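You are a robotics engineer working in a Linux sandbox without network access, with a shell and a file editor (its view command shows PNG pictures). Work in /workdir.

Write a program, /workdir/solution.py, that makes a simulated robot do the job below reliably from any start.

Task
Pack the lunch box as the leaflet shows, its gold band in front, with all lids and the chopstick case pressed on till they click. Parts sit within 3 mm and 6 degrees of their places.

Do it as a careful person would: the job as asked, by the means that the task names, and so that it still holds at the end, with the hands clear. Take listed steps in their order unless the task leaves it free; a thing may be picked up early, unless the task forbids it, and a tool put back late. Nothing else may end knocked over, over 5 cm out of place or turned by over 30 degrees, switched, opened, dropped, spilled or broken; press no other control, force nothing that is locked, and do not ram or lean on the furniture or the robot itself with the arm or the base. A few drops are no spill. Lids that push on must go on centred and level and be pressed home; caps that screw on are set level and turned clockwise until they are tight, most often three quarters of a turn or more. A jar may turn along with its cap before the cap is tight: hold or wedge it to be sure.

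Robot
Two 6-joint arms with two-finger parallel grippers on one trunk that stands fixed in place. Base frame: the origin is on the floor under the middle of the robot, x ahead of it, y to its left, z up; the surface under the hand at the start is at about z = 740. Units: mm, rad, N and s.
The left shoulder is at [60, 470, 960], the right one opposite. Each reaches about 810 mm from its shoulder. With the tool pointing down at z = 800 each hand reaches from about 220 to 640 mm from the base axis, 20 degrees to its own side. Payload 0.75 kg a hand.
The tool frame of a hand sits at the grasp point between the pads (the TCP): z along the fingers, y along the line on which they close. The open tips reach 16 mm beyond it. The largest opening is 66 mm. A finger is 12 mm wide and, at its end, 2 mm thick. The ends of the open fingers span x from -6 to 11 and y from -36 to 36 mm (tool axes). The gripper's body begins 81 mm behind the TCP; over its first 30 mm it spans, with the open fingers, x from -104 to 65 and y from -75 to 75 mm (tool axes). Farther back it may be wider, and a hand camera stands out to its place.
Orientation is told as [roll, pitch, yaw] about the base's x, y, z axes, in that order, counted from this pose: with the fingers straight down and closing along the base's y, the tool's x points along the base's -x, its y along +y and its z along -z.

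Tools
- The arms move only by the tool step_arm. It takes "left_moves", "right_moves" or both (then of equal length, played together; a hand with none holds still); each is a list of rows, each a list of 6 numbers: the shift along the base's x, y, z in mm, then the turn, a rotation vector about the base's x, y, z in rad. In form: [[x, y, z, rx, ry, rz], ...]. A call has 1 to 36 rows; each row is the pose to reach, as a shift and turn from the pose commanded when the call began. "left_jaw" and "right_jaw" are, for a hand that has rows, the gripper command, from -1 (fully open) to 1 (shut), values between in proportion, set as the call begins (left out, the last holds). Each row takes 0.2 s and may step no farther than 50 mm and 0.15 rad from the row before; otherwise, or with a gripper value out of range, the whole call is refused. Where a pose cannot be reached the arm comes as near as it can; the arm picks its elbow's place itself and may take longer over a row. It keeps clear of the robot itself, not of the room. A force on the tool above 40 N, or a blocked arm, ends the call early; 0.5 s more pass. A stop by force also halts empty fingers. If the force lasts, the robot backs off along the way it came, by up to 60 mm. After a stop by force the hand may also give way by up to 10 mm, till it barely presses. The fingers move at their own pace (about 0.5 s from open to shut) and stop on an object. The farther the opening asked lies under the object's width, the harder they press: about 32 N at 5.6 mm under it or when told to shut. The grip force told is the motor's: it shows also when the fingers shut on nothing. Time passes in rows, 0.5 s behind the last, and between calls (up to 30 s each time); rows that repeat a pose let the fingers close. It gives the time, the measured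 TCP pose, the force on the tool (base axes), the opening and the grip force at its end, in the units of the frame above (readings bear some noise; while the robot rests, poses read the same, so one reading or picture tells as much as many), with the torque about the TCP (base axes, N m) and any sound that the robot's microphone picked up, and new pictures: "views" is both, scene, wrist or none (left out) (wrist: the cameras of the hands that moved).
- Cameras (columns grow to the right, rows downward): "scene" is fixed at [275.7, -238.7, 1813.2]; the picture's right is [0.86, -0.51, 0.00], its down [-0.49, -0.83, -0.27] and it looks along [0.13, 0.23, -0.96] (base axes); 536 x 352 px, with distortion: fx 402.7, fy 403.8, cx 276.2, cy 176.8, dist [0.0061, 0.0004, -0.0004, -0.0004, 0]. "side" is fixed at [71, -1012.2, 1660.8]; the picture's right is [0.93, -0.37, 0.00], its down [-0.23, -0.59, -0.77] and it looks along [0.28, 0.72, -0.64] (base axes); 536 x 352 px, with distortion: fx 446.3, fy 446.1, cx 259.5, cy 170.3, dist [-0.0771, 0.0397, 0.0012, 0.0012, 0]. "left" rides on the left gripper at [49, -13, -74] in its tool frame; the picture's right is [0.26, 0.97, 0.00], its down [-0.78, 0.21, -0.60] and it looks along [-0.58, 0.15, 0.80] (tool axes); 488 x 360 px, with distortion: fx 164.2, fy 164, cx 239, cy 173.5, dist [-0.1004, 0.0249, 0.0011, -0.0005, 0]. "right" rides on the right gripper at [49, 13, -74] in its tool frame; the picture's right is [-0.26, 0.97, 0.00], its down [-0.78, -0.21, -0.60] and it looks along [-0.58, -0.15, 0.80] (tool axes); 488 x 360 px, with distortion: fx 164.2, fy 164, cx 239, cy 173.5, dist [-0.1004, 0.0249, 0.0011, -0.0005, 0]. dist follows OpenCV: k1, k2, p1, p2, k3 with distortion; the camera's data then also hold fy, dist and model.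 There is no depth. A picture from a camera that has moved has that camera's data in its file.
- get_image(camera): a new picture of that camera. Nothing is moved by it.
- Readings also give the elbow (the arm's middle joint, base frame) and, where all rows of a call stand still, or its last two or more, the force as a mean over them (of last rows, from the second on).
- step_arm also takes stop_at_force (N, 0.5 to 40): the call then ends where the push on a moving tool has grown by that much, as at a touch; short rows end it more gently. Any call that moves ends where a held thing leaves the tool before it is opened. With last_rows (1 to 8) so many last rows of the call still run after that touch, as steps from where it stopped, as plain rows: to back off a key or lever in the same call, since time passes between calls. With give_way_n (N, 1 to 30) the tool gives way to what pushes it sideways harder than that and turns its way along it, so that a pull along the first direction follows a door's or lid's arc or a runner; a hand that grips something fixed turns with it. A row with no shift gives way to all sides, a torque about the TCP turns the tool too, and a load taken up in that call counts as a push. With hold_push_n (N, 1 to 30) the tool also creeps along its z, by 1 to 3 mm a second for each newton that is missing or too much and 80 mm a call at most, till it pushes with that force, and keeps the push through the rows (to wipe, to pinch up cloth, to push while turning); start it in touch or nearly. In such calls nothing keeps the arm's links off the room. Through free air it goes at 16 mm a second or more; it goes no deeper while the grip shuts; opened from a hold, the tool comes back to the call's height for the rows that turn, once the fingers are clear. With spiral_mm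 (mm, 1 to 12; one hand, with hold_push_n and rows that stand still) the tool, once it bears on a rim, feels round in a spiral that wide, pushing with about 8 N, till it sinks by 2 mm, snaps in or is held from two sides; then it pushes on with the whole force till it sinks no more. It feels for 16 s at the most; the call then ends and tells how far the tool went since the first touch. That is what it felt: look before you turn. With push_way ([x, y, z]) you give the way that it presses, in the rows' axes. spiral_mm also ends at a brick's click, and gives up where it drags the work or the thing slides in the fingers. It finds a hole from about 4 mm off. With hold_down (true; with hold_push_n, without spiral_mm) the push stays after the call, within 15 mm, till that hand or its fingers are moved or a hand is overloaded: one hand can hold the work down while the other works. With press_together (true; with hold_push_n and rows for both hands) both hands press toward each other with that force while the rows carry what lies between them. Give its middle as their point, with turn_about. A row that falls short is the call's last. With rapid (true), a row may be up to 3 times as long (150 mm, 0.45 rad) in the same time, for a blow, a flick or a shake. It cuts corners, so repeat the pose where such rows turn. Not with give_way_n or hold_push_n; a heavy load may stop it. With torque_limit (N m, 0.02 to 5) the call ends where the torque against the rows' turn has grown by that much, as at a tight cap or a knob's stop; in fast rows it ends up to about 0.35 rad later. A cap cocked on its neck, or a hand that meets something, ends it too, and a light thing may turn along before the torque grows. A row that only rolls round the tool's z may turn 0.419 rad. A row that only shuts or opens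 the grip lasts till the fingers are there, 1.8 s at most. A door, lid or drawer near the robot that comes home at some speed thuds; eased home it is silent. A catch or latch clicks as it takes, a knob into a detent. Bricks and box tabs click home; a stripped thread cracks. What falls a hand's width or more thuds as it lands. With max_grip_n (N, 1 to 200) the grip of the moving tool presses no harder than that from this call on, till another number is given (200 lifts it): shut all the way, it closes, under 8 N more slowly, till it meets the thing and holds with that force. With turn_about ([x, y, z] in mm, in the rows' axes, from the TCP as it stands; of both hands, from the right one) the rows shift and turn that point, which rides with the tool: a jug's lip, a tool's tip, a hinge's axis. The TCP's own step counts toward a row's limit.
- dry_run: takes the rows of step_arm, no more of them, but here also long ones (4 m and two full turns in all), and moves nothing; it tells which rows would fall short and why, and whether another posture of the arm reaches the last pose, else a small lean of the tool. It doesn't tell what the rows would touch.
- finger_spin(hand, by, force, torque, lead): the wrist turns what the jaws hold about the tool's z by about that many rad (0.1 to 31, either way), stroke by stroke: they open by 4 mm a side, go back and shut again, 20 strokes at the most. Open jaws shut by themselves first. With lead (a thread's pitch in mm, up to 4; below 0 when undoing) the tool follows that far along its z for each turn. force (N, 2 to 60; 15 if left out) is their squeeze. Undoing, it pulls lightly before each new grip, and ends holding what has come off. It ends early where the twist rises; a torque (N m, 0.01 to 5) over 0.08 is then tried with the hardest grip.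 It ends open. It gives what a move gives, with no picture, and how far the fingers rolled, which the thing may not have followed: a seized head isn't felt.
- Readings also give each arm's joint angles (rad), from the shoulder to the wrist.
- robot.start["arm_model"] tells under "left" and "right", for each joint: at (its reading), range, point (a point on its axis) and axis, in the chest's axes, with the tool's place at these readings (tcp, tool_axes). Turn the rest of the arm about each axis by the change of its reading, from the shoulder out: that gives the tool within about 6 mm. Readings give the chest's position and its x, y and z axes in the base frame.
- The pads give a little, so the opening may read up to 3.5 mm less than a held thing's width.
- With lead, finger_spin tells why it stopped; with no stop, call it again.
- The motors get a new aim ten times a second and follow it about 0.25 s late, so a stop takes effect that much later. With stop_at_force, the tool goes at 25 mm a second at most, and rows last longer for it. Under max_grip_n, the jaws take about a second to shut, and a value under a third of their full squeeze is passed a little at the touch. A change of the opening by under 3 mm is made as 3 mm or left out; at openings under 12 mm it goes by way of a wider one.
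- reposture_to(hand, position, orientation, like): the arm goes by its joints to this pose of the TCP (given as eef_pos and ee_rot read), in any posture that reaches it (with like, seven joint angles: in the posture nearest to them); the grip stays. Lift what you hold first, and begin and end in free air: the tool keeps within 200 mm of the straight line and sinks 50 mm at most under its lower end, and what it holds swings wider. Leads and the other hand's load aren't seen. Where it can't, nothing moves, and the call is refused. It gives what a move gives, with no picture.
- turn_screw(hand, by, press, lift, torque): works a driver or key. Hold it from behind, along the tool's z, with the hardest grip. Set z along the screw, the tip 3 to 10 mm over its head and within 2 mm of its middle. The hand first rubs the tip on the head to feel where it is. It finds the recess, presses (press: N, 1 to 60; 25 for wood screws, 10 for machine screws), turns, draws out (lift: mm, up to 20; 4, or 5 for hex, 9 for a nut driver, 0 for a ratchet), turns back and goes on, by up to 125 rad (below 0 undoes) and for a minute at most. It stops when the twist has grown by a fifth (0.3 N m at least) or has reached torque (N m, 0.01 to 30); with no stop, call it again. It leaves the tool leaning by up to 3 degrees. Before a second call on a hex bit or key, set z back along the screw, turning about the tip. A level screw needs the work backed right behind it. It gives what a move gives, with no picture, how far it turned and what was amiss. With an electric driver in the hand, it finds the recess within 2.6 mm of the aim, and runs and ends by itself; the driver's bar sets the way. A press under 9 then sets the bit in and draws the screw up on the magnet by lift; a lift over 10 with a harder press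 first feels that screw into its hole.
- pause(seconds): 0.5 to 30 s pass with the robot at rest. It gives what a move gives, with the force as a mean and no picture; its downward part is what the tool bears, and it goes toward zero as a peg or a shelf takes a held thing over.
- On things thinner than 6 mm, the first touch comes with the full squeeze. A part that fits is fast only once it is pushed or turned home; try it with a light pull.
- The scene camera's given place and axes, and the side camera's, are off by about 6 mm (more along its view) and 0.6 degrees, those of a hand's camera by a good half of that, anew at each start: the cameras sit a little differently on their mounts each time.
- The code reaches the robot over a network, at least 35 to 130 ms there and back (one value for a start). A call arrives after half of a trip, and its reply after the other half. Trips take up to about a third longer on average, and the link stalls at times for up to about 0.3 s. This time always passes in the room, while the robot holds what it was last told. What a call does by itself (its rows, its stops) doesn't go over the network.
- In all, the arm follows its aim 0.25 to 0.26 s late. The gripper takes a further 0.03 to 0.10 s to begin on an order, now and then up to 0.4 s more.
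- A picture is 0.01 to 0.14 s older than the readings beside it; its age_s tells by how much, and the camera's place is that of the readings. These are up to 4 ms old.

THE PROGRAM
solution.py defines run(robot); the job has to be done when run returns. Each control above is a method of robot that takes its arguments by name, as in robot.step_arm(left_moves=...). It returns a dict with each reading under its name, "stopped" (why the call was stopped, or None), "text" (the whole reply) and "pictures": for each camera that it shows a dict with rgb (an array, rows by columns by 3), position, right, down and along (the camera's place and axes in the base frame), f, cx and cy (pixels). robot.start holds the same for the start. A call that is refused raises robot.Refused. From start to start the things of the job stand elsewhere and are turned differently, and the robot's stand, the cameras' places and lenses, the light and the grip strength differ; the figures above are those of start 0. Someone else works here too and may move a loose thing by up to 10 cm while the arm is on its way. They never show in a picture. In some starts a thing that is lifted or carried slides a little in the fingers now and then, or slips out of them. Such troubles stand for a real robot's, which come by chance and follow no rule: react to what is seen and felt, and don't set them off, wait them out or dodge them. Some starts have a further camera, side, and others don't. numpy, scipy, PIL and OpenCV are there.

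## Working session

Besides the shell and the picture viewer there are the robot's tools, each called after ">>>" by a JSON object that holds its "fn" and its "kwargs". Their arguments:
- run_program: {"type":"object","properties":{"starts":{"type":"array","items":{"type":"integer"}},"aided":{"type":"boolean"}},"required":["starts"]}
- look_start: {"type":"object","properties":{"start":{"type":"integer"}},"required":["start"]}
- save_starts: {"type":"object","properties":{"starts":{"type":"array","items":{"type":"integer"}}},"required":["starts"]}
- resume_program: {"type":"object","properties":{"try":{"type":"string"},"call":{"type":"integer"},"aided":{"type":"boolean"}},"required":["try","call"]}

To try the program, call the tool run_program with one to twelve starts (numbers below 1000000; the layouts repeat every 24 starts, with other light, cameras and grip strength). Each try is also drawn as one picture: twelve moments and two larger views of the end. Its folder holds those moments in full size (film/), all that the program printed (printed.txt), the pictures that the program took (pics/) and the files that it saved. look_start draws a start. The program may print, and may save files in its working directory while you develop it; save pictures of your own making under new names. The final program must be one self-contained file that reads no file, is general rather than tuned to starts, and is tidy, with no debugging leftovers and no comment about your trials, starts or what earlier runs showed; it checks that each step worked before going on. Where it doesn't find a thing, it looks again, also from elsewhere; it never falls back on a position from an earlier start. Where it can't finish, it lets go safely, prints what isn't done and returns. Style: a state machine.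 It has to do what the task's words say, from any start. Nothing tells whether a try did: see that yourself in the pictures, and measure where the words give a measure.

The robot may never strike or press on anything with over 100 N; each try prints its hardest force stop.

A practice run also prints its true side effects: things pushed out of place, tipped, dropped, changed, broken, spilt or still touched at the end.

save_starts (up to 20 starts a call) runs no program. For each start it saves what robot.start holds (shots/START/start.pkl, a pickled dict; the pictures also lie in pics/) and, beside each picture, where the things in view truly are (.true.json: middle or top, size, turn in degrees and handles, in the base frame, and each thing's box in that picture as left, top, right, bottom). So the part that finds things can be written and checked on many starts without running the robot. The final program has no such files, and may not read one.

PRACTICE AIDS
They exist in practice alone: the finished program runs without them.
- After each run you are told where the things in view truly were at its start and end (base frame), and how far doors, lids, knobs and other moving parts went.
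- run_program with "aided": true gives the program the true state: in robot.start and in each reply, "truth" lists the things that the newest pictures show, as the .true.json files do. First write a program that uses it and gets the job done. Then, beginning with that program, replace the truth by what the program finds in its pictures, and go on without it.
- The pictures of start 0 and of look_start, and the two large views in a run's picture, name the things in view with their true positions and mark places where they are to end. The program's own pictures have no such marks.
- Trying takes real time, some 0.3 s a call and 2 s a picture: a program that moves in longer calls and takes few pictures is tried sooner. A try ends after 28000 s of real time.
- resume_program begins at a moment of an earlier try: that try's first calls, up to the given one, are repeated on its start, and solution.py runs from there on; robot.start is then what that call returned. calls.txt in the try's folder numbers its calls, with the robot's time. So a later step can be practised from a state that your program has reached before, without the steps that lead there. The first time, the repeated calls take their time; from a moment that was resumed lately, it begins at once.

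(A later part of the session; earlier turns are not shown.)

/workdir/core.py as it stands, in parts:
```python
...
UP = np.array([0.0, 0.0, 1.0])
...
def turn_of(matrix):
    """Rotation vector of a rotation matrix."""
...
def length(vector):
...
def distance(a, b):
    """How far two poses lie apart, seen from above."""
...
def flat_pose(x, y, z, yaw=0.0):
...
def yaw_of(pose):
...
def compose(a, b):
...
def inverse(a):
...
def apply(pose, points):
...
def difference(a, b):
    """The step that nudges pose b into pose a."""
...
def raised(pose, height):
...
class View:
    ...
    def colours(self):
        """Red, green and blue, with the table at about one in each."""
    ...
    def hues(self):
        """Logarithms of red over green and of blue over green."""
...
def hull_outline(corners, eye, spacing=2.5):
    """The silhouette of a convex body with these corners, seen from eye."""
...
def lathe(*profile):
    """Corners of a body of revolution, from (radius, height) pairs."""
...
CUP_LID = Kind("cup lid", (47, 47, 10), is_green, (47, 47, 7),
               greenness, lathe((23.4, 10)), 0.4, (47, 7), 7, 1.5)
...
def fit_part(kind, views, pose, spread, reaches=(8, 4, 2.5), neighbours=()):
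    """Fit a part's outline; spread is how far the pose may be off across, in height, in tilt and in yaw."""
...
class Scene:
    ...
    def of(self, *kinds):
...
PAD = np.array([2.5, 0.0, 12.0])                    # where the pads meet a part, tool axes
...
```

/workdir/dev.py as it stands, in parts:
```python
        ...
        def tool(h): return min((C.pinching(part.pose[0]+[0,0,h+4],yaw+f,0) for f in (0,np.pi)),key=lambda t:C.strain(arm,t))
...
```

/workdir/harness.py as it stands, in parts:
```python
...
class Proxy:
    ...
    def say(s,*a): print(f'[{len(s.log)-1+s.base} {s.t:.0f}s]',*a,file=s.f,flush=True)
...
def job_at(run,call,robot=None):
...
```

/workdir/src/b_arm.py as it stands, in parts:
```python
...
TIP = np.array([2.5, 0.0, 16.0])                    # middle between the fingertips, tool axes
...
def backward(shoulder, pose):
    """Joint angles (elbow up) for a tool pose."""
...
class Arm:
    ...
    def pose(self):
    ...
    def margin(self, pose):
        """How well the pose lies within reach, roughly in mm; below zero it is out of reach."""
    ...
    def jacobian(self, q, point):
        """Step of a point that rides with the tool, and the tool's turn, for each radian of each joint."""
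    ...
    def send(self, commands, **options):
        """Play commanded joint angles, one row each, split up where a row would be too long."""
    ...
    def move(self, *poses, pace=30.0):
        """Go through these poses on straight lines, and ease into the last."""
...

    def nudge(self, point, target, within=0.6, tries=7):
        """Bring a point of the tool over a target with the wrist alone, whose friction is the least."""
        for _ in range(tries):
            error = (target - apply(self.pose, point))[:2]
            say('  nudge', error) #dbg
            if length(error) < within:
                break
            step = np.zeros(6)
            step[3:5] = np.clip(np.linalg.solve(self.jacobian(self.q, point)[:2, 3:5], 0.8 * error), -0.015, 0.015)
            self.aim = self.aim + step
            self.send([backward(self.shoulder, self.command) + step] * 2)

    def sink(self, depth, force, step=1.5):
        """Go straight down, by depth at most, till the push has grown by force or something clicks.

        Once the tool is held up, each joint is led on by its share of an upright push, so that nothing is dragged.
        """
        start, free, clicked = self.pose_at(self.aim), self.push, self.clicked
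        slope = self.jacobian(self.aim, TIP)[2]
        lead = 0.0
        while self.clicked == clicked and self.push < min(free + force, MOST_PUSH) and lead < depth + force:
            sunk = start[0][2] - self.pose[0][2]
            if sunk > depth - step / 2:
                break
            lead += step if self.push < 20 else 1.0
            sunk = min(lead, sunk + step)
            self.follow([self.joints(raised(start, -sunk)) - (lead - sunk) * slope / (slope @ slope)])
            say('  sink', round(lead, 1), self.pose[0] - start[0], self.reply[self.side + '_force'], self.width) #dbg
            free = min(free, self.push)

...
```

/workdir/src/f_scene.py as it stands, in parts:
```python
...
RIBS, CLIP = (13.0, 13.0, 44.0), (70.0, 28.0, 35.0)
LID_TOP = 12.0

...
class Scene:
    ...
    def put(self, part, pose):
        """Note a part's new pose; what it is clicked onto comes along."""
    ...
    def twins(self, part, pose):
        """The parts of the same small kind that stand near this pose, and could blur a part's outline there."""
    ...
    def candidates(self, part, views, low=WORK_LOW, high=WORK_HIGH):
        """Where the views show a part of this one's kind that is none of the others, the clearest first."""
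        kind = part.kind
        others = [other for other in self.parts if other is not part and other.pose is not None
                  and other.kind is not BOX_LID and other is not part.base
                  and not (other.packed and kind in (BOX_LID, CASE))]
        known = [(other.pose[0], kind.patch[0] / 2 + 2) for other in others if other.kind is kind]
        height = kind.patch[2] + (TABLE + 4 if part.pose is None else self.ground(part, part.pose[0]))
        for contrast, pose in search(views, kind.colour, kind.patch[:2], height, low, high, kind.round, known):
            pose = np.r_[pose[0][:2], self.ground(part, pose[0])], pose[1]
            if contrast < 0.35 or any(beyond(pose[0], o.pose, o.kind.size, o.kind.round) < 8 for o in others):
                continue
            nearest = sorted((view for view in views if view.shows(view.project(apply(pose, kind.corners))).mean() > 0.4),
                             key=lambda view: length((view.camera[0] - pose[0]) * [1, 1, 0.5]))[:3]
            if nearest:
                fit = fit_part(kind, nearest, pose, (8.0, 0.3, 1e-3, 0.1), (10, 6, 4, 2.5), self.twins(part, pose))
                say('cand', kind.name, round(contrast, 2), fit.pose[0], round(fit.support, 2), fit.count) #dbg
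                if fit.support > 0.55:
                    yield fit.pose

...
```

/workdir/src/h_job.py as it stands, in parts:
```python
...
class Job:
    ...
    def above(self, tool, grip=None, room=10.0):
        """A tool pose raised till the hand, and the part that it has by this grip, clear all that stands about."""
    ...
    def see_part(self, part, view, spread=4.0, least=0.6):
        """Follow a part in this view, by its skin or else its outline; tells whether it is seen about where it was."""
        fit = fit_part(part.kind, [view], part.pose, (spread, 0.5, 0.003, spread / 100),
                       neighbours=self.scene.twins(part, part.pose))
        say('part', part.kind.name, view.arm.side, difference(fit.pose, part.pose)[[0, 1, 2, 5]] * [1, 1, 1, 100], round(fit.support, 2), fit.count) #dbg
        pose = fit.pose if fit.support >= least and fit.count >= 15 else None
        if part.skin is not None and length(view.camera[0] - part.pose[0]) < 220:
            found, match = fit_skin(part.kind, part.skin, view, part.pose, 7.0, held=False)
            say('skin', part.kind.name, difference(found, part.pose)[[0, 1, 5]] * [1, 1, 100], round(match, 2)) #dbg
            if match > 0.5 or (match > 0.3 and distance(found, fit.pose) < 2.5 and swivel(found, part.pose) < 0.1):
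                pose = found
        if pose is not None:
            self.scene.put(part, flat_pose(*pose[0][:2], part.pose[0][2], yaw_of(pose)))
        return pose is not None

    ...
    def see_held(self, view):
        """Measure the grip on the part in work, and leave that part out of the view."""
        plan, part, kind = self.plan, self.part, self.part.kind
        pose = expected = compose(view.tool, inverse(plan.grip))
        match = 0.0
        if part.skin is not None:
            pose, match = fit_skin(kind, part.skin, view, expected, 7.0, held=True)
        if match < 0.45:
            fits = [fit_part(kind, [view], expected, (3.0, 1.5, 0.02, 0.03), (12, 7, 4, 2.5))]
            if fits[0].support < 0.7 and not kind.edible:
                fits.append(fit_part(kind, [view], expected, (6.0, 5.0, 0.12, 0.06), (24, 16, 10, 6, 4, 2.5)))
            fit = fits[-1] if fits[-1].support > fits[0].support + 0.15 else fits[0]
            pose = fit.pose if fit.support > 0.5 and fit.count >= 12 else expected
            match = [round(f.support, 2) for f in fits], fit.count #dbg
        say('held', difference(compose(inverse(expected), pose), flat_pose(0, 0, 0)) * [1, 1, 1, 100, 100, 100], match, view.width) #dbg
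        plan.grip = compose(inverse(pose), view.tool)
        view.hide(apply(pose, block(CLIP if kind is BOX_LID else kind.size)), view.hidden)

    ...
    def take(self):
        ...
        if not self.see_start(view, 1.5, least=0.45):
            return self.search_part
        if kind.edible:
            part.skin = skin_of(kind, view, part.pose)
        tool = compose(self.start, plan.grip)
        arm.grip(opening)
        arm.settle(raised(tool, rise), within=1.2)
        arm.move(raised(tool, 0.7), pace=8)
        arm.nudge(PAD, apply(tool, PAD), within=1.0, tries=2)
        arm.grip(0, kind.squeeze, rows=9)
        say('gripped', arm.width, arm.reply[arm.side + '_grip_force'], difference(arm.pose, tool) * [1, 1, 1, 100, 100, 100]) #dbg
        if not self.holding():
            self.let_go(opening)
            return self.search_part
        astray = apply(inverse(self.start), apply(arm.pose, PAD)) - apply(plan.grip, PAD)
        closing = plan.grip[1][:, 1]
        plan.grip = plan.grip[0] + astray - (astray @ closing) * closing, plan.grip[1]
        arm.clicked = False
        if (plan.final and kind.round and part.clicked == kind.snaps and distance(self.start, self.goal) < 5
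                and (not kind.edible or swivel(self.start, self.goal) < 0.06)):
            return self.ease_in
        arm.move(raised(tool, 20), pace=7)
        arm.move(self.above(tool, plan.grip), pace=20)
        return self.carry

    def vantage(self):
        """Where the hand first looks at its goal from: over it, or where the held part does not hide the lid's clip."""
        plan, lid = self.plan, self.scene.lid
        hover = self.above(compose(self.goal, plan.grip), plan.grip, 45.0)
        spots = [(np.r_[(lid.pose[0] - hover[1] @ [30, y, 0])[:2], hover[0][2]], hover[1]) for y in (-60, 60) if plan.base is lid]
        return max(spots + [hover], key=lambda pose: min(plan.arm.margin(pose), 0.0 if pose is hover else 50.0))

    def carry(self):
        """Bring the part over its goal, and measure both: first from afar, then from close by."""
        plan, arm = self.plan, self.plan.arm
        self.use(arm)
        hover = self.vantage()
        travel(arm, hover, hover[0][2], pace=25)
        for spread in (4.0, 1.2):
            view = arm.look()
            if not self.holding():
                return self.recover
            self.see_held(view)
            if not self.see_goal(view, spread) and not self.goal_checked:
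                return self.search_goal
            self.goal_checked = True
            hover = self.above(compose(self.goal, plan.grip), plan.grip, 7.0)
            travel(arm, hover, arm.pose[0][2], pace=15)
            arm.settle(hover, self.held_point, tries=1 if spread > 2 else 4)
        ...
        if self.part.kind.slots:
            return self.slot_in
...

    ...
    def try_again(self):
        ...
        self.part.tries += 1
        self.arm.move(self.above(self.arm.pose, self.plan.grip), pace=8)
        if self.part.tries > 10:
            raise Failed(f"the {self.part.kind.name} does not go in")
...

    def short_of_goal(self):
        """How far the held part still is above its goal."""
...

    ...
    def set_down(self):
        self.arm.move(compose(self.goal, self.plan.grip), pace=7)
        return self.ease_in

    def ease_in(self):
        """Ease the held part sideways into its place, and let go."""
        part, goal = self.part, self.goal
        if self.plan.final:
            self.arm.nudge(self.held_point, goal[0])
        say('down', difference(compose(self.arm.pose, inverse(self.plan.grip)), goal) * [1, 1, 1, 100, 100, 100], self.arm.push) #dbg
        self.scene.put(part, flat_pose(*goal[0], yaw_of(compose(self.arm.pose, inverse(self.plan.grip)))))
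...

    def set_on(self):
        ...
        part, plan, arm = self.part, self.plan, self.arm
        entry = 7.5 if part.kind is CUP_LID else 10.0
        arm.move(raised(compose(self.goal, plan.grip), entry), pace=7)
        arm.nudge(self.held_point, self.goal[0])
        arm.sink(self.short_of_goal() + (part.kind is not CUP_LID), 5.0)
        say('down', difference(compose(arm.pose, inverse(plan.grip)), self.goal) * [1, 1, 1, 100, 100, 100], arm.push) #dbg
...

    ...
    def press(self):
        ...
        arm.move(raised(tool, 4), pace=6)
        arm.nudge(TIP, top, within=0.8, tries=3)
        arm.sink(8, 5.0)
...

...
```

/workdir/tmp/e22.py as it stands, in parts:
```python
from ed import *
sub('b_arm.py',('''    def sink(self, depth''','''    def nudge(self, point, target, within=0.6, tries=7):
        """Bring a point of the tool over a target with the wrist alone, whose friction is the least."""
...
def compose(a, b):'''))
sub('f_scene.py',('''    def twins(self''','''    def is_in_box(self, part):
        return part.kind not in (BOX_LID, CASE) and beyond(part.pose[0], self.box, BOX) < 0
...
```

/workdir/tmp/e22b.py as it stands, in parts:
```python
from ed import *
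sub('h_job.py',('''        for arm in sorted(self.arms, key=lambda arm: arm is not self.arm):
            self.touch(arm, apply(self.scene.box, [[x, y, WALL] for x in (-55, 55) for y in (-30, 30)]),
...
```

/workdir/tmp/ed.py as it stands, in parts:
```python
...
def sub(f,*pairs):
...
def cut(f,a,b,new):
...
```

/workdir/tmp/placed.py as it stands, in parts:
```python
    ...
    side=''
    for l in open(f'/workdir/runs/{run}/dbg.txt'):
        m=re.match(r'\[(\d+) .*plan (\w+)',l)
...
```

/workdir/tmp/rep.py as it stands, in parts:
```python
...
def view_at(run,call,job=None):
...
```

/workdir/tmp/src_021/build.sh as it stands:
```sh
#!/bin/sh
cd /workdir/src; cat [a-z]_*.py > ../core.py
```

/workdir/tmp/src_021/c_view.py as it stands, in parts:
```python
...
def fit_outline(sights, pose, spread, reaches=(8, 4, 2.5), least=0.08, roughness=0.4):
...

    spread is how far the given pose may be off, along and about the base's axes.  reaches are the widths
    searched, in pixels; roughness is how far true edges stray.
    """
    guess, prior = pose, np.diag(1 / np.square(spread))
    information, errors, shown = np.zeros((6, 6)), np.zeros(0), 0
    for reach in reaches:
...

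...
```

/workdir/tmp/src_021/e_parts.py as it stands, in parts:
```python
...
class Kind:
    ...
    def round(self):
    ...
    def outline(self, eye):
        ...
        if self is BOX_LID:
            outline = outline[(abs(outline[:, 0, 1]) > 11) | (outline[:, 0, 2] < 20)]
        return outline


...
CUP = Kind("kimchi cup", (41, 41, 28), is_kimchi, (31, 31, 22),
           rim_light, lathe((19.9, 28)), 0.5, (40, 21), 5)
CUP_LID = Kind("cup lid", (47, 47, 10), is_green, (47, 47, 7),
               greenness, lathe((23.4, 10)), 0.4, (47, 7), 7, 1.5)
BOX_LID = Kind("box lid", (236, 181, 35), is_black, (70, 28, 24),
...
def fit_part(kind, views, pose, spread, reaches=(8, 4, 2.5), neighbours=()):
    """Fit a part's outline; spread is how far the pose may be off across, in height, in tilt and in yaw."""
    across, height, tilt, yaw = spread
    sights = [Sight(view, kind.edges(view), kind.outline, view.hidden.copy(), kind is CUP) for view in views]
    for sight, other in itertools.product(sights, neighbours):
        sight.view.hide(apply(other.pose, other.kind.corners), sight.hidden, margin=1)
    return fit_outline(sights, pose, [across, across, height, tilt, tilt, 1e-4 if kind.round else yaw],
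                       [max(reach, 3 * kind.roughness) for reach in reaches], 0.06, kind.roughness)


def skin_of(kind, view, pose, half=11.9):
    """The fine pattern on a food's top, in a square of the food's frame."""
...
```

View /workdir/tmp/a.png

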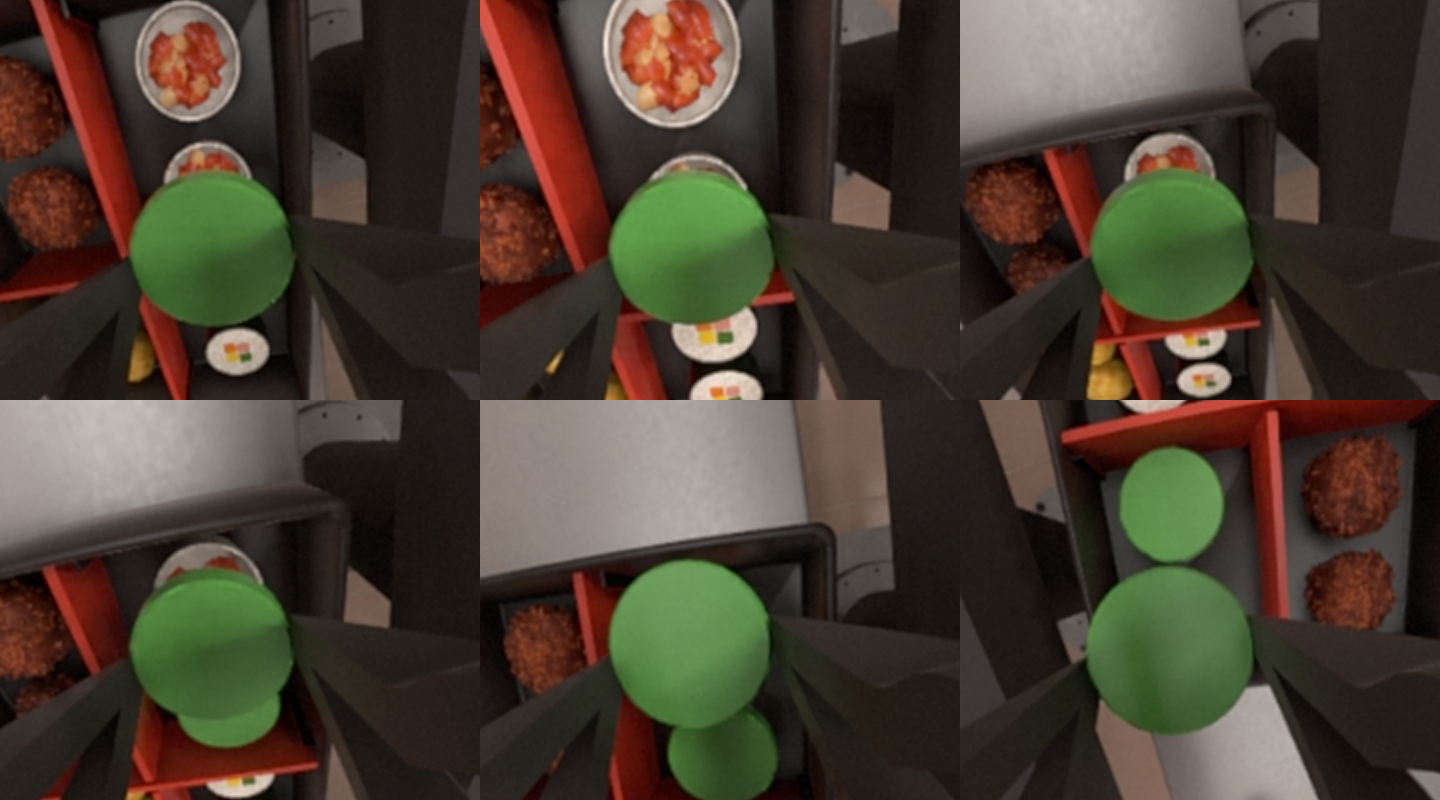

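```bash
cd /workdir/tmp; cat > lid1.py <<'E'
from rep import *
import re,dataclasses
def hue(v):
    w,c=v.hues(); return np.clip(-(w+c)/2,-.05,.6).astype(np.float32)
def soft(v):
    r,g,b=v.colours(); return np.clip((2*g-r-b)/(g+.25),-.05,.55).astype(np.float32)
V={'now':(C.greenness,C.lathe((23.4,10))),'hue':(hue,C.lathe((23.4,0),(23.4,10))),'soft':(soft,C.lathe((23.4,0),(23.4,10)))}
for run in ['022_start7','022_start18']:
    for l in open(f'/workdir/runs/{run}/dbg.txt'):
        m=re.match(r'\[(\d+) \S+ (held|part cup lid)',l)
        if not m: continue
        c=int(m[1]); 
        if 886<c<1040 and c!=889: continue
        job=harness.job_at(run,c-1)
        if job.part.kind is not C.CUP_LID: continue
        v=view_at(run,c,job); held=m[2]=='held'
        p=C.compose(v.tool,C.inverse(job.plan.grip)) if held else job.part.pose
        o=[]
        for n,(e,k) in V.items():
            K=dataclasses.replace(C.CUP_LID,edges=e,corners=k)
            f=C.fit_part(K,[v],p,(3,2,.06,.03) if held else (4,.5,.003,.03),(12,7,4,2.5),[q for q in job.scene.of(C.CUP_LID) if q is not job.part and C.distance(q.pose,p)<120] if not held else [])
            d=C.difference(f.pose,p); d=np.r_[v.tool[1].T@d[:3],v.tool[1].T@d[3:]*100]
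            o.append(f"{n} {d[0]:5.1f}{d[1]:5.1f}{d[2]:5.1f} |{d[3]:5.1f}{d[4]:5.1f} s{f.support:.2f}")
        print(c,'H' if held else ' ','  '.join(o))
E
python lid1.py
```

```text
194   now  -0.4 -0.1  0.3 |  0.0  0.0 s1.00  hue  -0.7 -0.3  0.3 |  0.0 -0.0 s1.00  soft  -0.4 -0.2 -0.3 | -0.0  0.0 s1.00
194   now  -0.4 -0.1  0.3 |  0.0  0.0 s1.00  hue  -0.7 -0.3  0.3 |  0.0 -0.0 s1.00  soft  -0.4 -0.2 -0.3 | -0.0  0.0 s1.00
197   now  -0.5 -0.1  0.3 | -0.0  0.0 s1.00  hue  -1.1 -0.3  0.6 | -0.0  0.0 s1.00  soft  -0.8 -0.3 -0.3 |  0.0 -0.0 s1.00
200   now  -0.2  0.3  0.2 |  0.0 -0.0 s1.00  hue  -1.1 -0.0  0.9 | -0.0  0.0 s1.00  soft  -0.7  0.2 -0.2 | -0.0  0.0 s0.97
210 H now   0.0  0.5  1.0 |  3.4 -8.7 s0.91  hue  -0.8  0.1  1.3 | -4.7  0.6 s0.93  soft  -0.4  0.1  0.4 | -5.2 -1.0 s0.89
214 H now  -0.0  0.4  1.0 |  4.5 -8.8 s0.84  hue  -1.0  0.3  1.3 | -4.0 -3.0 s0.96  soft  -0.6  0.3  0.5 | -4.2 -3.0 s0.98
223   now   0.0  0.1  0.7 | -0.0  0.0 s1.00  hue  -0.4 -0.1  0.9 | -0.0  0.0 s0.98  soft  -0.1  0.1 -0.1 | -0.0  0.0 s1.00
226   now  -1.2  0.1  0.4 | -0.0  0.0 s1.00  hue  -1.4  0.3  0.4 | -0.0 -0.0 s1.00  soft  -1.3  0.3 -0.2 | -0.0  0.0 s1.00
229   now  -0.2  0.8  0.5 | -0.0  0.0 s1.00  hue  -0.5  0.8  0.7 | -0.0  0.0 s0.93  soft  -0.4  0.8  0.0 | -0.0 -0.0 s0.95
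232   now  -0.0 -0.1  0.7 | -0.0  0.0 s1.00  hue  -0.7 -0.1  1.3 | -0.0  0.1 s0.85  soft  -0.5 -0.2  0.6 | -0.0  0.0 s0.93
241 H now   0.2  0.3  1.4 |  5.3 -9.4 s0.93  hue  -0.8 -0.2  2.2 | -1.2  0.3 s0.98  soft  -0.4 -0.1  1.1 | -2.1 -0.8 s0.98
245 H now   0.1  0.3  1.5 |  4.9 -8.9 s0.95  hue  -1.1 -0.2  2.7 | -0.3 -0.8 s0.98  soft  -0.6 -0.1  1.5 | -0.8 -0.2 s0.98
254   now   1.4 -0.6  0.9 | -0.0  0.1 s1.00  hue   0.4 -0.7  1.0 | -0.0  0.0 s0.65  soft   0.9 -0.7  0.6 | -0.0  0.0 s1.00
772   now  -1.3  0.0  0.4 | -0.0  0.0 s1.00  hue  -1.6 -0.2  0.5 | -0.0 -0.0 s0.95  soft  -1.3 -0.0 -0.1 | -0.0 -0.0 s1.00
775   now  -1.1  0.4  0.5 |  0.0  0.0 s1.00  hue  -2.1  0.1  1.0 | -0.0  0.0 s1.00  soft  -1.7  0.2  0.1 | -0.0 -0.0 s1.00
778   now   0.2  0.4  0.6 |  0.0 -0.0 s0.88  hue  -1.2 -0.1  1.8 | -0.0  0.1 s0.95  soft  -0.8  0.1  0.9 | -0.0  0.0 s1.00
787 H now  -0.0  0.8  0.9 |  5.0 -5.7 s0.81  hue  -0.6  0.7 -0.7 | -4.4  0.2 s0.66  soft  -0.5  0.6 -0.3 | -1.6  0.8 s0.73
791 H now   0.5  0.6  0.9 |  5.1 -2.9 s0.88  hue   0.7 -0.1 -0.6 | -2.2 11.6 s0.75  soft   0.1  0.0  0.3 |  0.1  7.9 s0.84
813   now   0.9  0.5 -0.4 |  0.0 -0.1 s1.00  hue   1.0  1.0 -0.5 |  0.0 -0.0 s0.22  soft   1.0  0.4 -1.1 |  0.0 -0.0 s0.45
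841   now  -3.0 -0.7 -0.7 |  0.0 -0.1 s1.00  hue  -2.6 -1.0 -0.5 | -0.0 -0.0 s0.18  soft  -2.8 -1.3 -1.1 |  0.0 -0.0 s0.53
845   now  -3.7 -0.0 -0.6 | -0.0 -0.0 s1.00  hue  -4.8 -1.1 -1.0 | -0.0 -0.0 s0.55  soft  -4.9 -0.5 -0.9 | -0.0 -0.0 s0.58
848   now  -0.1 -0.0 -0.2 |  0.0  0.0 s0.95  hue  -0.6 -0.8 -0.6 | -0.0 -0.0 s0.55  soft  -0.4 -0.1 -0.8 | -0.0 -0.0 s0.48
864   now   0.4 -0.5  0.1 | -0.0  0.0 s1.00  hue  -0.3 -1.5 -0.8 | -0.0 -0.0 s0.53  soft  -0.3 -1.0 -0.8 | -0.0 -0.0 s0.58
868   now  -0.4 -0.4  0.4 |  0.0  0.0 s1.00  hue  -0.9 -0.3  0.6 | -0.0 -0.0 s1.00  soft  -0.7 -0.3  0.2 | -0.0 -0.0 s1.00
871   now   0.3  0.3  0.5 | -0.0  0.0 s0.96  hue  -1.0  0.0  1.1 | -0.0  0.0 s0.53  soft  -0.6  0.1  0.9 | -0.0  0.0 s1.00
874   now   0.2  0.2  0.7 | -0.0  0.0 s0.76  hue  -1.3 -0.2  2.3 | -0.0  0.1 s0.80  soft  -1.0 -0.1  1.7 | -0.0  0.1 s0.98
885 H now   0.4  1.1  2.8 |  6.1 -4.3 s0.76  hue  -0.2  1.2  0.9 | -0.8  8.2 s0.82  soft  -0.6  1.0  2.4 |  0.4  7.0 s0.91
889 H now  -0.5  2.8 -5.5 | -1.1-19.9 s0.25  hue   0.1  1.6 -7.1 |  1.5-14.0 s0.52  soft  -0.2  1.0 -3.6 |  2.8 -7.2 s0.44
1042 H now   1.4 -0.5 -1.7 |  6.8 -5.6 s1.00  hue   2.3 -0.4 -2.3 |  5.3 -5.6 s0.80  soft   2.3 -0.3 -2.6 |  5.6 -5.7 s0.87
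1046 H now   1.4 -0.4 -2.3 |  6.5 -6.0 s0.98  hue   3.5  0.5 -5.9 |  0.4  3.9 s0.74  soft   2.7  0.0 -4.6 |  3.2 -4.9 s0.82
1076   now  -3.8 -0.5 -1.1 |  0.0 -0.0 s1.00  hue  -3.2 -0.6 -1.3 |  0.0 -0.0 s0.42  soft  -3.3 -0.7 -2.0 |  0.0 -0.0 s0.40
1098   now   0.0 -0.8  0.1 | -0.0 -0.0 s1.00  hue   1.0 -0.7 -0.2 |  0.0 -0.0 s0.54  soft   0.7 -0.9 -0.8 |  0.0 -0.0 s0.51
138   now  -0.9 -0.8  0.2 |  0.0  0.0 s1.00  hue  -1.1 -1.1  0.2 | -0.0 -0.0 s1.00  soft  -1.0 -1.0 -0.5 | -0.0  0.0 s1.00
141   now  -0.9 -0.9  0.2 |  0.0 -0.0 s1.00  hue  -1.6 -1.2  0.5 |  0.0  0.0 s1.00  soft  -1.2 -1.0 -0.6 |  0.0 -0.0 s1.00
144   now   0.2  0.1 -0.1 |  0.0 -0.1 s1.00  hue  -0.8 -0.4  0.6 | -0.0  0.0 s0.97  soft  -0.5 -0.2 -0.4 |  0.0 -0.0 s0.98
153 H now  -0.3  0.1  0.8 |  4.3 -9.3 s0.93  hue  -1.2 -0.1  1.7 | -0.4 -1.5 s0.98  soft  -0.7  0.0  0.5 |  0.0 -2.1 s1.00
157 H now  -0.2  0.2  0.9 |  4.5 -8.9 s0.93  hue  -1.2 -0.1  1.9 |  0.7 -2.9 s0.98  soft  -0.7 -0.0  0.7 |  0.3 -2.4 s1.00
168   now  -0.7 -0.2  0.1 |  0.0 -0.0 s1.00  hue  -1.5 -0.4  0.7 | -0.0  0.0 s1.00  soft  -0.9 -0.3 -0.6 |  0.0 -0.0 s1.00
```

```bash
cd /workdir/tmp; cat > lid2.py <<'E'
from rep import *
import re,dataclasses
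def soft(v):
    r,g,b=v.colours(); return np.clip((2*g-r-b)/(g+.25),-.05,.55).astype(np.float32)
class Far(C.Kind):
    def outline(s,eye):
        o=C.hull_outline(s.corners,eye); return o[o[:,0,2]>9.9]
full=C.lathe((23.4,0),(23.4,10))
V={'now':dataclasses.replace(C.CUP_LID),'far':Far(**{**C.CUP_LID.__dict__,'corners':full}),'soft':dataclasses.replace(C.CUP_LID,edges=soft,corners=full)}
for run in ['022_start7','022_start18']:
    for l in open(f'/workdir/runs/{run}/dbg.txt'):
        m=re.match(r'\[(\d+) \S+ (held|part cup lid)',l)
        if not m: continue
        c=int(m[1]); 
        if 886<c<1070 and c!=889: continue
        job=harness.job_at(run,c-1)
        if job.part.kind is not C.CUP_LID: continue
        v=view_at(run,c,job); held=m[2]=='held'
        p=C.compose(v.tool,C.inverse(job.plan.grip)) if held else job.part.pose
        if not held and abs(p[0][2]-752)<.1: p=C.raised(p,-1)
        o=[]
        for n,K in V.items():
            f=C.fit_part(K,[v],p,(3,1.5,.005,.03) if held else (4,.5,.003,.03),(12,7,4,2.5),[q for q in job.scene.of(C.CUP_LID) if q is not job.part and C.distance(q.pose,p)<120])
            d=C.difference(f.pose,p); d=np.r_[v.tool[1].T@d[:3],v.tool[1].T@d[3:]*100]
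            o.append(f"{n} {d[0]:5.1f}{d[1]:5.1f}{d[2]:5.1f} s{f.support:.2f} {f.count}")
        print(c,'H' if held else ' ','  '.join(o))
E
python lid2.py | uniq
```

```text
194   now  -0.4 -0.1  0.3 s1.00 59  far  -0.3 -0.1  0.2 s1.00 46  soft  -0.4 -0.2 -0.3 s1.00 60
197   now  -0.5 -0.1  0.3 s1.00 58  far  -0.4 -0.1  0.3 s1.00 38  soft  -0.8 -0.3 -0.3 s1.00 60
200   now  -0.2  0.3  0.2 s1.00 56  far  -0.5  0.3  0.4 s1.00 38  soft  -0.7  0.2 -0.2 s0.97 58
210 H now   1.2  0.9 -1.0 s0.62 26  far  -0.4  0.1  0.8 s1.00 25  soft  -0.5  0.1  0.5 s0.93 42
214 H now   1.2  0.9 -1.1 s0.57 24  far  -0.4  0.1  0.8 s1.00 25  soft  -0.4  0.3  0.2 s0.98 44
223   now  -0.0  0.0  0.5 s1.00 58  far  -0.0  0.0  0.4 s1.00 44  soft  -0.2  0.0 -0.4 s1.00 60
226   now  -1.2  0.1  0.4 s1.00 59  far  -0.9  0.2  0.2 s0.98 44  soft  -1.3  0.3 -0.2 s1.00 60
229   now  -0.2  0.8  0.5 s1.00 58  far  -0.1  0.9  0.3 s1.00 38  soft  -0.4  0.8  0.0 s0.95 57
232   now  -0.0 -0.1  0.7 s1.00 56  far   0.1 -0.0  0.6 s1.00 38  soft  -0.5 -0.2  0.6 s0.93 56
241 H now   1.8  0.7 -1.1 s0.56 23  far  -0.2 -0.0  1.1 s1.00 25  soft  -0.3 -0.1  1.0 s0.98 44
245 H now   1.7  0.8 -1.0 s0.60 24  far  -0.3  0.0  1.2 s1.00 25  soft  -0.6 -0.1  1.5 s0.98 44
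254   now   1.2 -0.6  0.6 s1.00 58  far   1.4 -0.6  0.4 s1.00 40  soft   0.8 -0.7  0.3 s1.00 60
772   now  -1.4  0.1  0.3 s1.00 58  far  -1.2  0.0  0.2 s1.00 44  soft  -1.4 -0.0 -0.3 s1.00 60
775   now  -1.3  0.4  0.2 s1.00 57  far  -1.6  0.3  0.3 s1.00 39  soft  -1.9  0.1 -0.2 s1.00 60
778   now  -0.1  0.3  0.2 s0.96 54  far  -0.5  0.1  0.6 s1.00 37  soft  -0.9  0.0  0.3 s1.00 60
787 H now   0.6  1.2 -0.4 s0.76 31  far  -0.2  0.6  0.5 s1.00 24  soft  -0.5  0.6 -0.3 s0.73 33
791 H now   0.9  0.9  0.2 s0.64 27  far   0.1  0.4  0.9 s0.96 24  soft  -0.3 -0.3  1.4 s0.69 31
813   now   0.9  0.5 -0.4 s1.00 57  far   0.5  0.3 -0.1 s1.00 39  soft   1.0  0.4 -1.1 s0.45 27
841   now  -3.0 -0.7 -0.7 s1.00 57  far  -3.5 -0.9 -0.3 s1.00 38  soft  -2.8 -1.3 -1.1 s0.53 32
845   now  -3.7 -0.0 -0.6 s1.00 57  far  -4.0  0.1 -0.4 s1.00 40  soft  -4.9 -0.5 -0.9 s0.58 35
848   now  -0.1 -0.0 -0.2 s0.95 54  far  -0.1  0.0 -0.1 s1.00 40  soft  -0.4 -0.1 -0.8 s0.48 29
864   now   0.4 -0.5  0.1 s1.00 57  far   0.4 -0.4  0.0 s1.00 40  soft  -0.3 -1.0 -0.8 s0.58 35
868   now  -0.5 -0.3  0.3 s1.00 58  far  -0.5 -0.3  0.3 s1.00 45  soft  -0.8 -0.3  0.0 s1.00 60
871   now   0.0  0.2  0.3 s1.00 57  far  -0.1  0.2  0.3 s1.00 37  soft  -0.9  0.0  0.6 s1.00 60
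874   now  -0.4  0.0  0.6 s0.89 49  far  -0.5  0.0  0.7 s0.97 35  soft  -1.2 -0.2  1.1 s0.98 58
885 H now   0.6  1.5  1.9 s0.63 26  far   0.0  0.8  2.6 s0.83 20  soft  -1.3  0.9  3.8 s0.84 38
889 H now   1.1  1.8  1.7 s0.37 10  far  -0.1  1.0  2.3 s0.75 6  soft  -0.6  0.5  1.6 s0.77 23
1076   now  -3.8 -0.5 -1.1 s1.00 58  far  -3.9 -0.5 -1.0 s1.00 50  soft  -3.3 -0.7 -2.0 s0.40 24
1098   now   0.0 -0.8  0.1 s1.00 59  far   0.0 -0.8  0.1 s1.00 59  soft   0.7 -0.9 -0.8 s0.51 30
138   now  -0.9 -0.8  0.2 s1.00 58  far  -0.9 -0.8  0.2 s1.00 46  soft  -1.0 -1.0 -0.5 s1.00 60
141   now  -0.9 -0.9  0.2 s1.00 58  far  -1.0 -1.0  0.2 s1.00 39  soft  -1.2 -1.0 -0.6 s1.00 60
144   now   0.2  0.1 -0.1 s1.00 57  far  -0.2 -0.0  0.2 s1.00 39  soft  -0.5 -0.2 -0.4 s0.98 59
153 H now   1.3  0.6 -1.7 s0.71 29  far  -0.6 -0.1  0.6 s1.00 25  soft  -0.5  0.0  0.2 s1.00 44
157 H now   1.3  0.6 -1.7 s0.63 26  far  -0.8 -0.1  0.8 s1.00 25  soft  -0.5  0.0  0.2 s1.00 44
168   now  -0.8 -0.3 -0.2 s1.00 58  far  -1.1 -0.3 -0.0 s1.00 40  soft  -1.1 -0.3 -0.9 s1.00 60
```

```bash
cd /workdir/tmp; cat > e23.py <<'E'
from ed import *
cut('b_arm.py','    def nudge(','    def sink(','''    def nudge(self, pose, point, within=0.6, tries=6):
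        """Bring a point of the tool sideways into place, and its yaw, with the wrist alone, whose friction is least."""
        for _ in range(tries):
            error = np.r_[apply(pose, point) - apply(self.pose, point), difference(pose, self.pose)[3:]][[0, 1, 5]]
            say('  nudge', error * [1, 1, 100], self.push) #dbg
            if length(error[:2]) < within and abs(error[2]) < 0.02:
                break
            step = np.r_[0, 0, 0, np.linalg.solve(self.jacobian(self.q, point)[[0, 1, 5], 3:], 0.7 * error)]
            step /= max(1.0, abs(step[:5]).max() / 0.015)
            self.aim = self.aim + step
            self.send([backward(self.shoulder, self.command) + step] * 2)

''')
sub('c_view.py',('''    spread is how far the given pose may be off, along and about the base's axes.  reaches are the widths
''','''    spread is how far the given pose may be off, along and about its own axes.  reaches are the widths
'''),('''    guess, prior = pose, np.diag(1 / np.square(spread))
''','''    axes = np.kron(np.eye(2), pose[1])
    guess, prior = pose, axes / np.square(spread) @ axes.T
'''))
sub('e_parts.py',('''            outline = outline[(abs(outline[:, 0, 1]) > 11) | (outline[:, 0, 2] < 20)]
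        return outline
''','''            return outline[(abs(outline[:, 0, 1]) > 11) | (outline[:, 0, 2] < 20)]
        return outline[outline[:, 0, 2] > 9.9] if self is CUP_LID else outline
'''),("lathe((23.4, 10))","lathe((23.4, 0), (23.4, 10))"),
('''    """Fit a part's outline; spread is how far the pose may be off across, in height, in tilt and in yaw."""
    across, height, tilt, yaw = spread
''','''    """Fit a part's outline; spread is how far the pose may be off across, in height, in tilt and in yaw.

    A divider may always lean in its slot, and the outline of a round part tells neither tilt nor yaw.
    """
    across, height, tilt, yaw = spread
    turns = [1e-3, 1e-3, 1e-4] if kind.round else [max(tilt, 0.05 * kind.slots), tilt, yaw]
'''),("[across, across, height, tilt, tilt, 1e-4 if kind.round else yaw],\n                       [max","[across, across, height] + turns,\n                       [max"),
('''def skin_of(''','''def upright(kind, pose, height):
    """The level pose, with its underside at this height, that has a part's grip where a leaning pose has it."""
    return flat_pose(*apply(pose, kind.pinch[1] * UP)[:2], height, yaw_of(pose))


def skin_of('''))
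sub('f_scene.py',("LID_TOP = 12.0","LID_TOP = 11.0"),("                    yield fit.pose","                    yield upright(kind, fit.pose, pose[0][2])"))
f='h_job.py'
sub(f,("self.scene.put(part, flat_pose(*pose[0][:2], part.pose[0][2], yaw_of(pose)))","self.scene.put(part, upright(part.kind, pose, part.pose[0][2]))"),
('''            fits = [fit_part(kind, [view], expected, (3.0, 1.5, 0.02, 0.03), (12, 7, 4, 2.5))]
''','''            twins = self.scene.twins(part, expected) if kind is CUP_LID else ()
            fits = [fit_part(kind, [view], expected, (3.0, 1.5, 0.02, 0.03), (12, 7, 4, 2.5), twins)]
'''),("(24, 16, 10, 6, 4, 2.5)))","(24, 16, 10, 6, 4, 2.5), twins))"),
("arm.nudge(PAD, apply(tool, PAD), within=1.0, tries=2)","arm.nudge(tool, PAD, within=1.0, tries=2)"),
("arm.nudge(TIP, top, within=0.8, tries=3)","arm.nudge(tool, TIP, within=0.8, tries=3)"),
("self.arm.move(compose(self.goal, self.plan.grip), pace=7)","self.arm.move(raised(compose(self.goal, self.plan.grip), 1.2), pace=7)"),
('''        part, goal = self.part, self.goal
        if self.plan.final:
            self.arm.nudge(self.held_point, goal[0])
''','''        part, goal = self.part, self.goal
        if self.plan.final:
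            self.ease_over()
'''),
('''        entry = 7.5 if part.kind is CUP_LID else 10.0
        arm.move(raised(compose(self.goal, plan.grip), entry), pace=7)
        arm.nudge(self.held_point, self.goal[0])
''','''        arm.move(raised(compose(self.goal, plan.grip), 9 if part.kind is CUP_LID else 11), pace=7)
        self.ease_over()
'''),
('''            arm.nudge(self.held_point, self.goal[0])
        elif''','''            self.ease_over(tries=3)
        elif'''),
('''    def short_of_goal(self):''','''    def ease_over(self, tries=6):
        """Bring the held part sideways right over its goal.  A cup or its lid keeps whatever yaw it has."""
        arm, goal = self.arm, self.goal
        if self.part.kind in (CUP, CUP_LID):
            goal = goal[0], compose(arm.pose, inverse(self.plan.grip))[1]
        arm.nudge(compose(goal, self.plan.grip), self.held_point, tries=tries)

    def short_of_goal(self):'''),
('''        return self.carry

    def ease_over''','''        return self.put_back if self.part.kind.round and self.part.tries % 3 == 0 else self.carry

    def ease_over'''),
("if self.part.tries > 10:","if self.part.tries > 12:"),
)
cut(f,'    def vantage(','    def carry(','''    def vantage(self):
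        """Where the hand first looks at its goal from: over it, or aside so that the held part does not hide its base."""
        plan = self.plan
        hover = self.above(compose(self.goal, plan.grip), plan.grip, 45.0)
        spots = [(np.r_[(plan.base.pose[0] - hover[1] @ [30, y, 0])[:2], hover[0][2]], hover[1]) for y in (-60, 60) if plan.base]
        return max(spots + [hover], key=lambda pose: min(plan.arm.margin(pose), 0.0 if pose is hover else 50.0))

''')
E
python e23.py; sh ../src/build.sh; python - <<'E'
from rep import *
import builtins
builtins.say=print
for run,c,n in (('022_start18',271,1),('022_start18',274,1),('022_start18',277,1),('022_start18',217,0),('022_start18',220,0),('022_start18',223,0),('022_start18',268,0),('022_start7',347,0),('022_start7',396,1)):
    job=harness.job_at(run,c-1); v=view_at(run,c,job); p=job.scene.parts[n]
    f=C.fit_part(p.kind,[v],p.pose,(4,.5,.003,.04)); print(run,c,C.upright(p.kind,f.pose,744)[0]-p.pose[0],np.degrees(C.turn_of(p.pose[1].T@f.pose[1])),round(f.support,2),f.count)
E
```

```text
022_start18 271 [ 0.8  0.7 -0.2] [-6.7 -0.  -0. ] 0.97 133
022_start18 274 [ 0.2  0.9 -0.2] [-6.6 -0.   0. ] 0.99 139
022_start18 277 [ 0.6  1.  -0.2] [-6.9 -0.  -0. ] 0.99 138
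022_start18 217 [ 0.6  0.4 -0.1] [ 1.3 -0.1 -0.1] 0.94 175
022_start18 220 [ 1.5 -0.1 -0.1] [ 0.9 -0.1  0.2] 0.75 97
022_start18 223 [ 0.1 -0.1 -0.1] [ 1.  -0.1 -0. ] 0.67 78
022_start18 268 [ 0.2 -0.   0. ] [1.  0.  0.2] 0.82 107
022_start7 347 [ 1.  -1.5  0. ] [1.1 0.  0.2] 0.98 153
022_start7 396 [-0.9  1.3  0. ] [-1.2 -0.   0.3] 0.6 80
```

```bash
cd /workdir; ls; ls src tmp runs; wc -l src/*.py; cat solution.py
```

```text
__pycache__
core.py
dev.py
final.py
harness.py
kin.py
pics
runs
shots
solution.py
src
start0
tmp
runs:
004_start10
006_start58
008_start33
008_start9
010_start9
011_start0
011_start23
011_start9
012_start3
013_start3
014_start7
015_start7
016_start7
017_start7
018_start3
018_start7
019_start7
020_start7
021_start12
021_start7
022_start18
022_start7

src:
a_base.py
b_arm.py
build.sh
c_view.py
d_box.py
e_parts.py
f_scene.py
final.sh
g_plan.py
h_job.py

tmp:
a.png
b.png
b1.py
b2.py
b3.py
b4.py
c.png
c1.py
c8.npy
d.png
d2.py
dev_solution.py
dims.py
e1.pkl
e1.py
e2.pkl
e2.py
e22.py
e22b.py
e23.py
e3.py
e3b.py
e3c.py
e4.py
e5.py
e6.py
e7.py
e_008_start33_left.png
e_008_start33_right.png
e_008_start9_left.png
e_008_start9_right.png
ed.py
f5.py
fing.py
fitleaf.py
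geo.py
j1.py
j2.py
jl.py
k1.py
leaf.py
lid1.py
lid2.py
m0.png
m1.png
m1.py
m2.png
mont.py
moved.py
ov.py
pan2.png
pan3.png
pan4.png
pan6.png
pan7.png
pan8.png
pl.py
placed.py
rel.py
rep.py
s1.py
s2.py
s3.py
s4.py
sim.py
src_020
src_021
stack.py
sysid.py
t1.py
t10.py
t11.py
t12.py
t13.py
t2.py
t3.pkl
t3.py
t4.py
t5.py
t6.py
t7.py
t8.py
t9.py
tab.py
v.py
vis.py
  107 src/a_base.py
  224 src/b_arm.py
  274 src/c_view.py
  181 src/d_box.py
  202 src/e_parts.py
  165 src/f_scene.py
  202 src/g_plan.py
  617 src/h_job.py
 1972 total
import sys; sys.path.insert(0,'/workdir')
import core, harness
run=harness.wrap(core.run)
```

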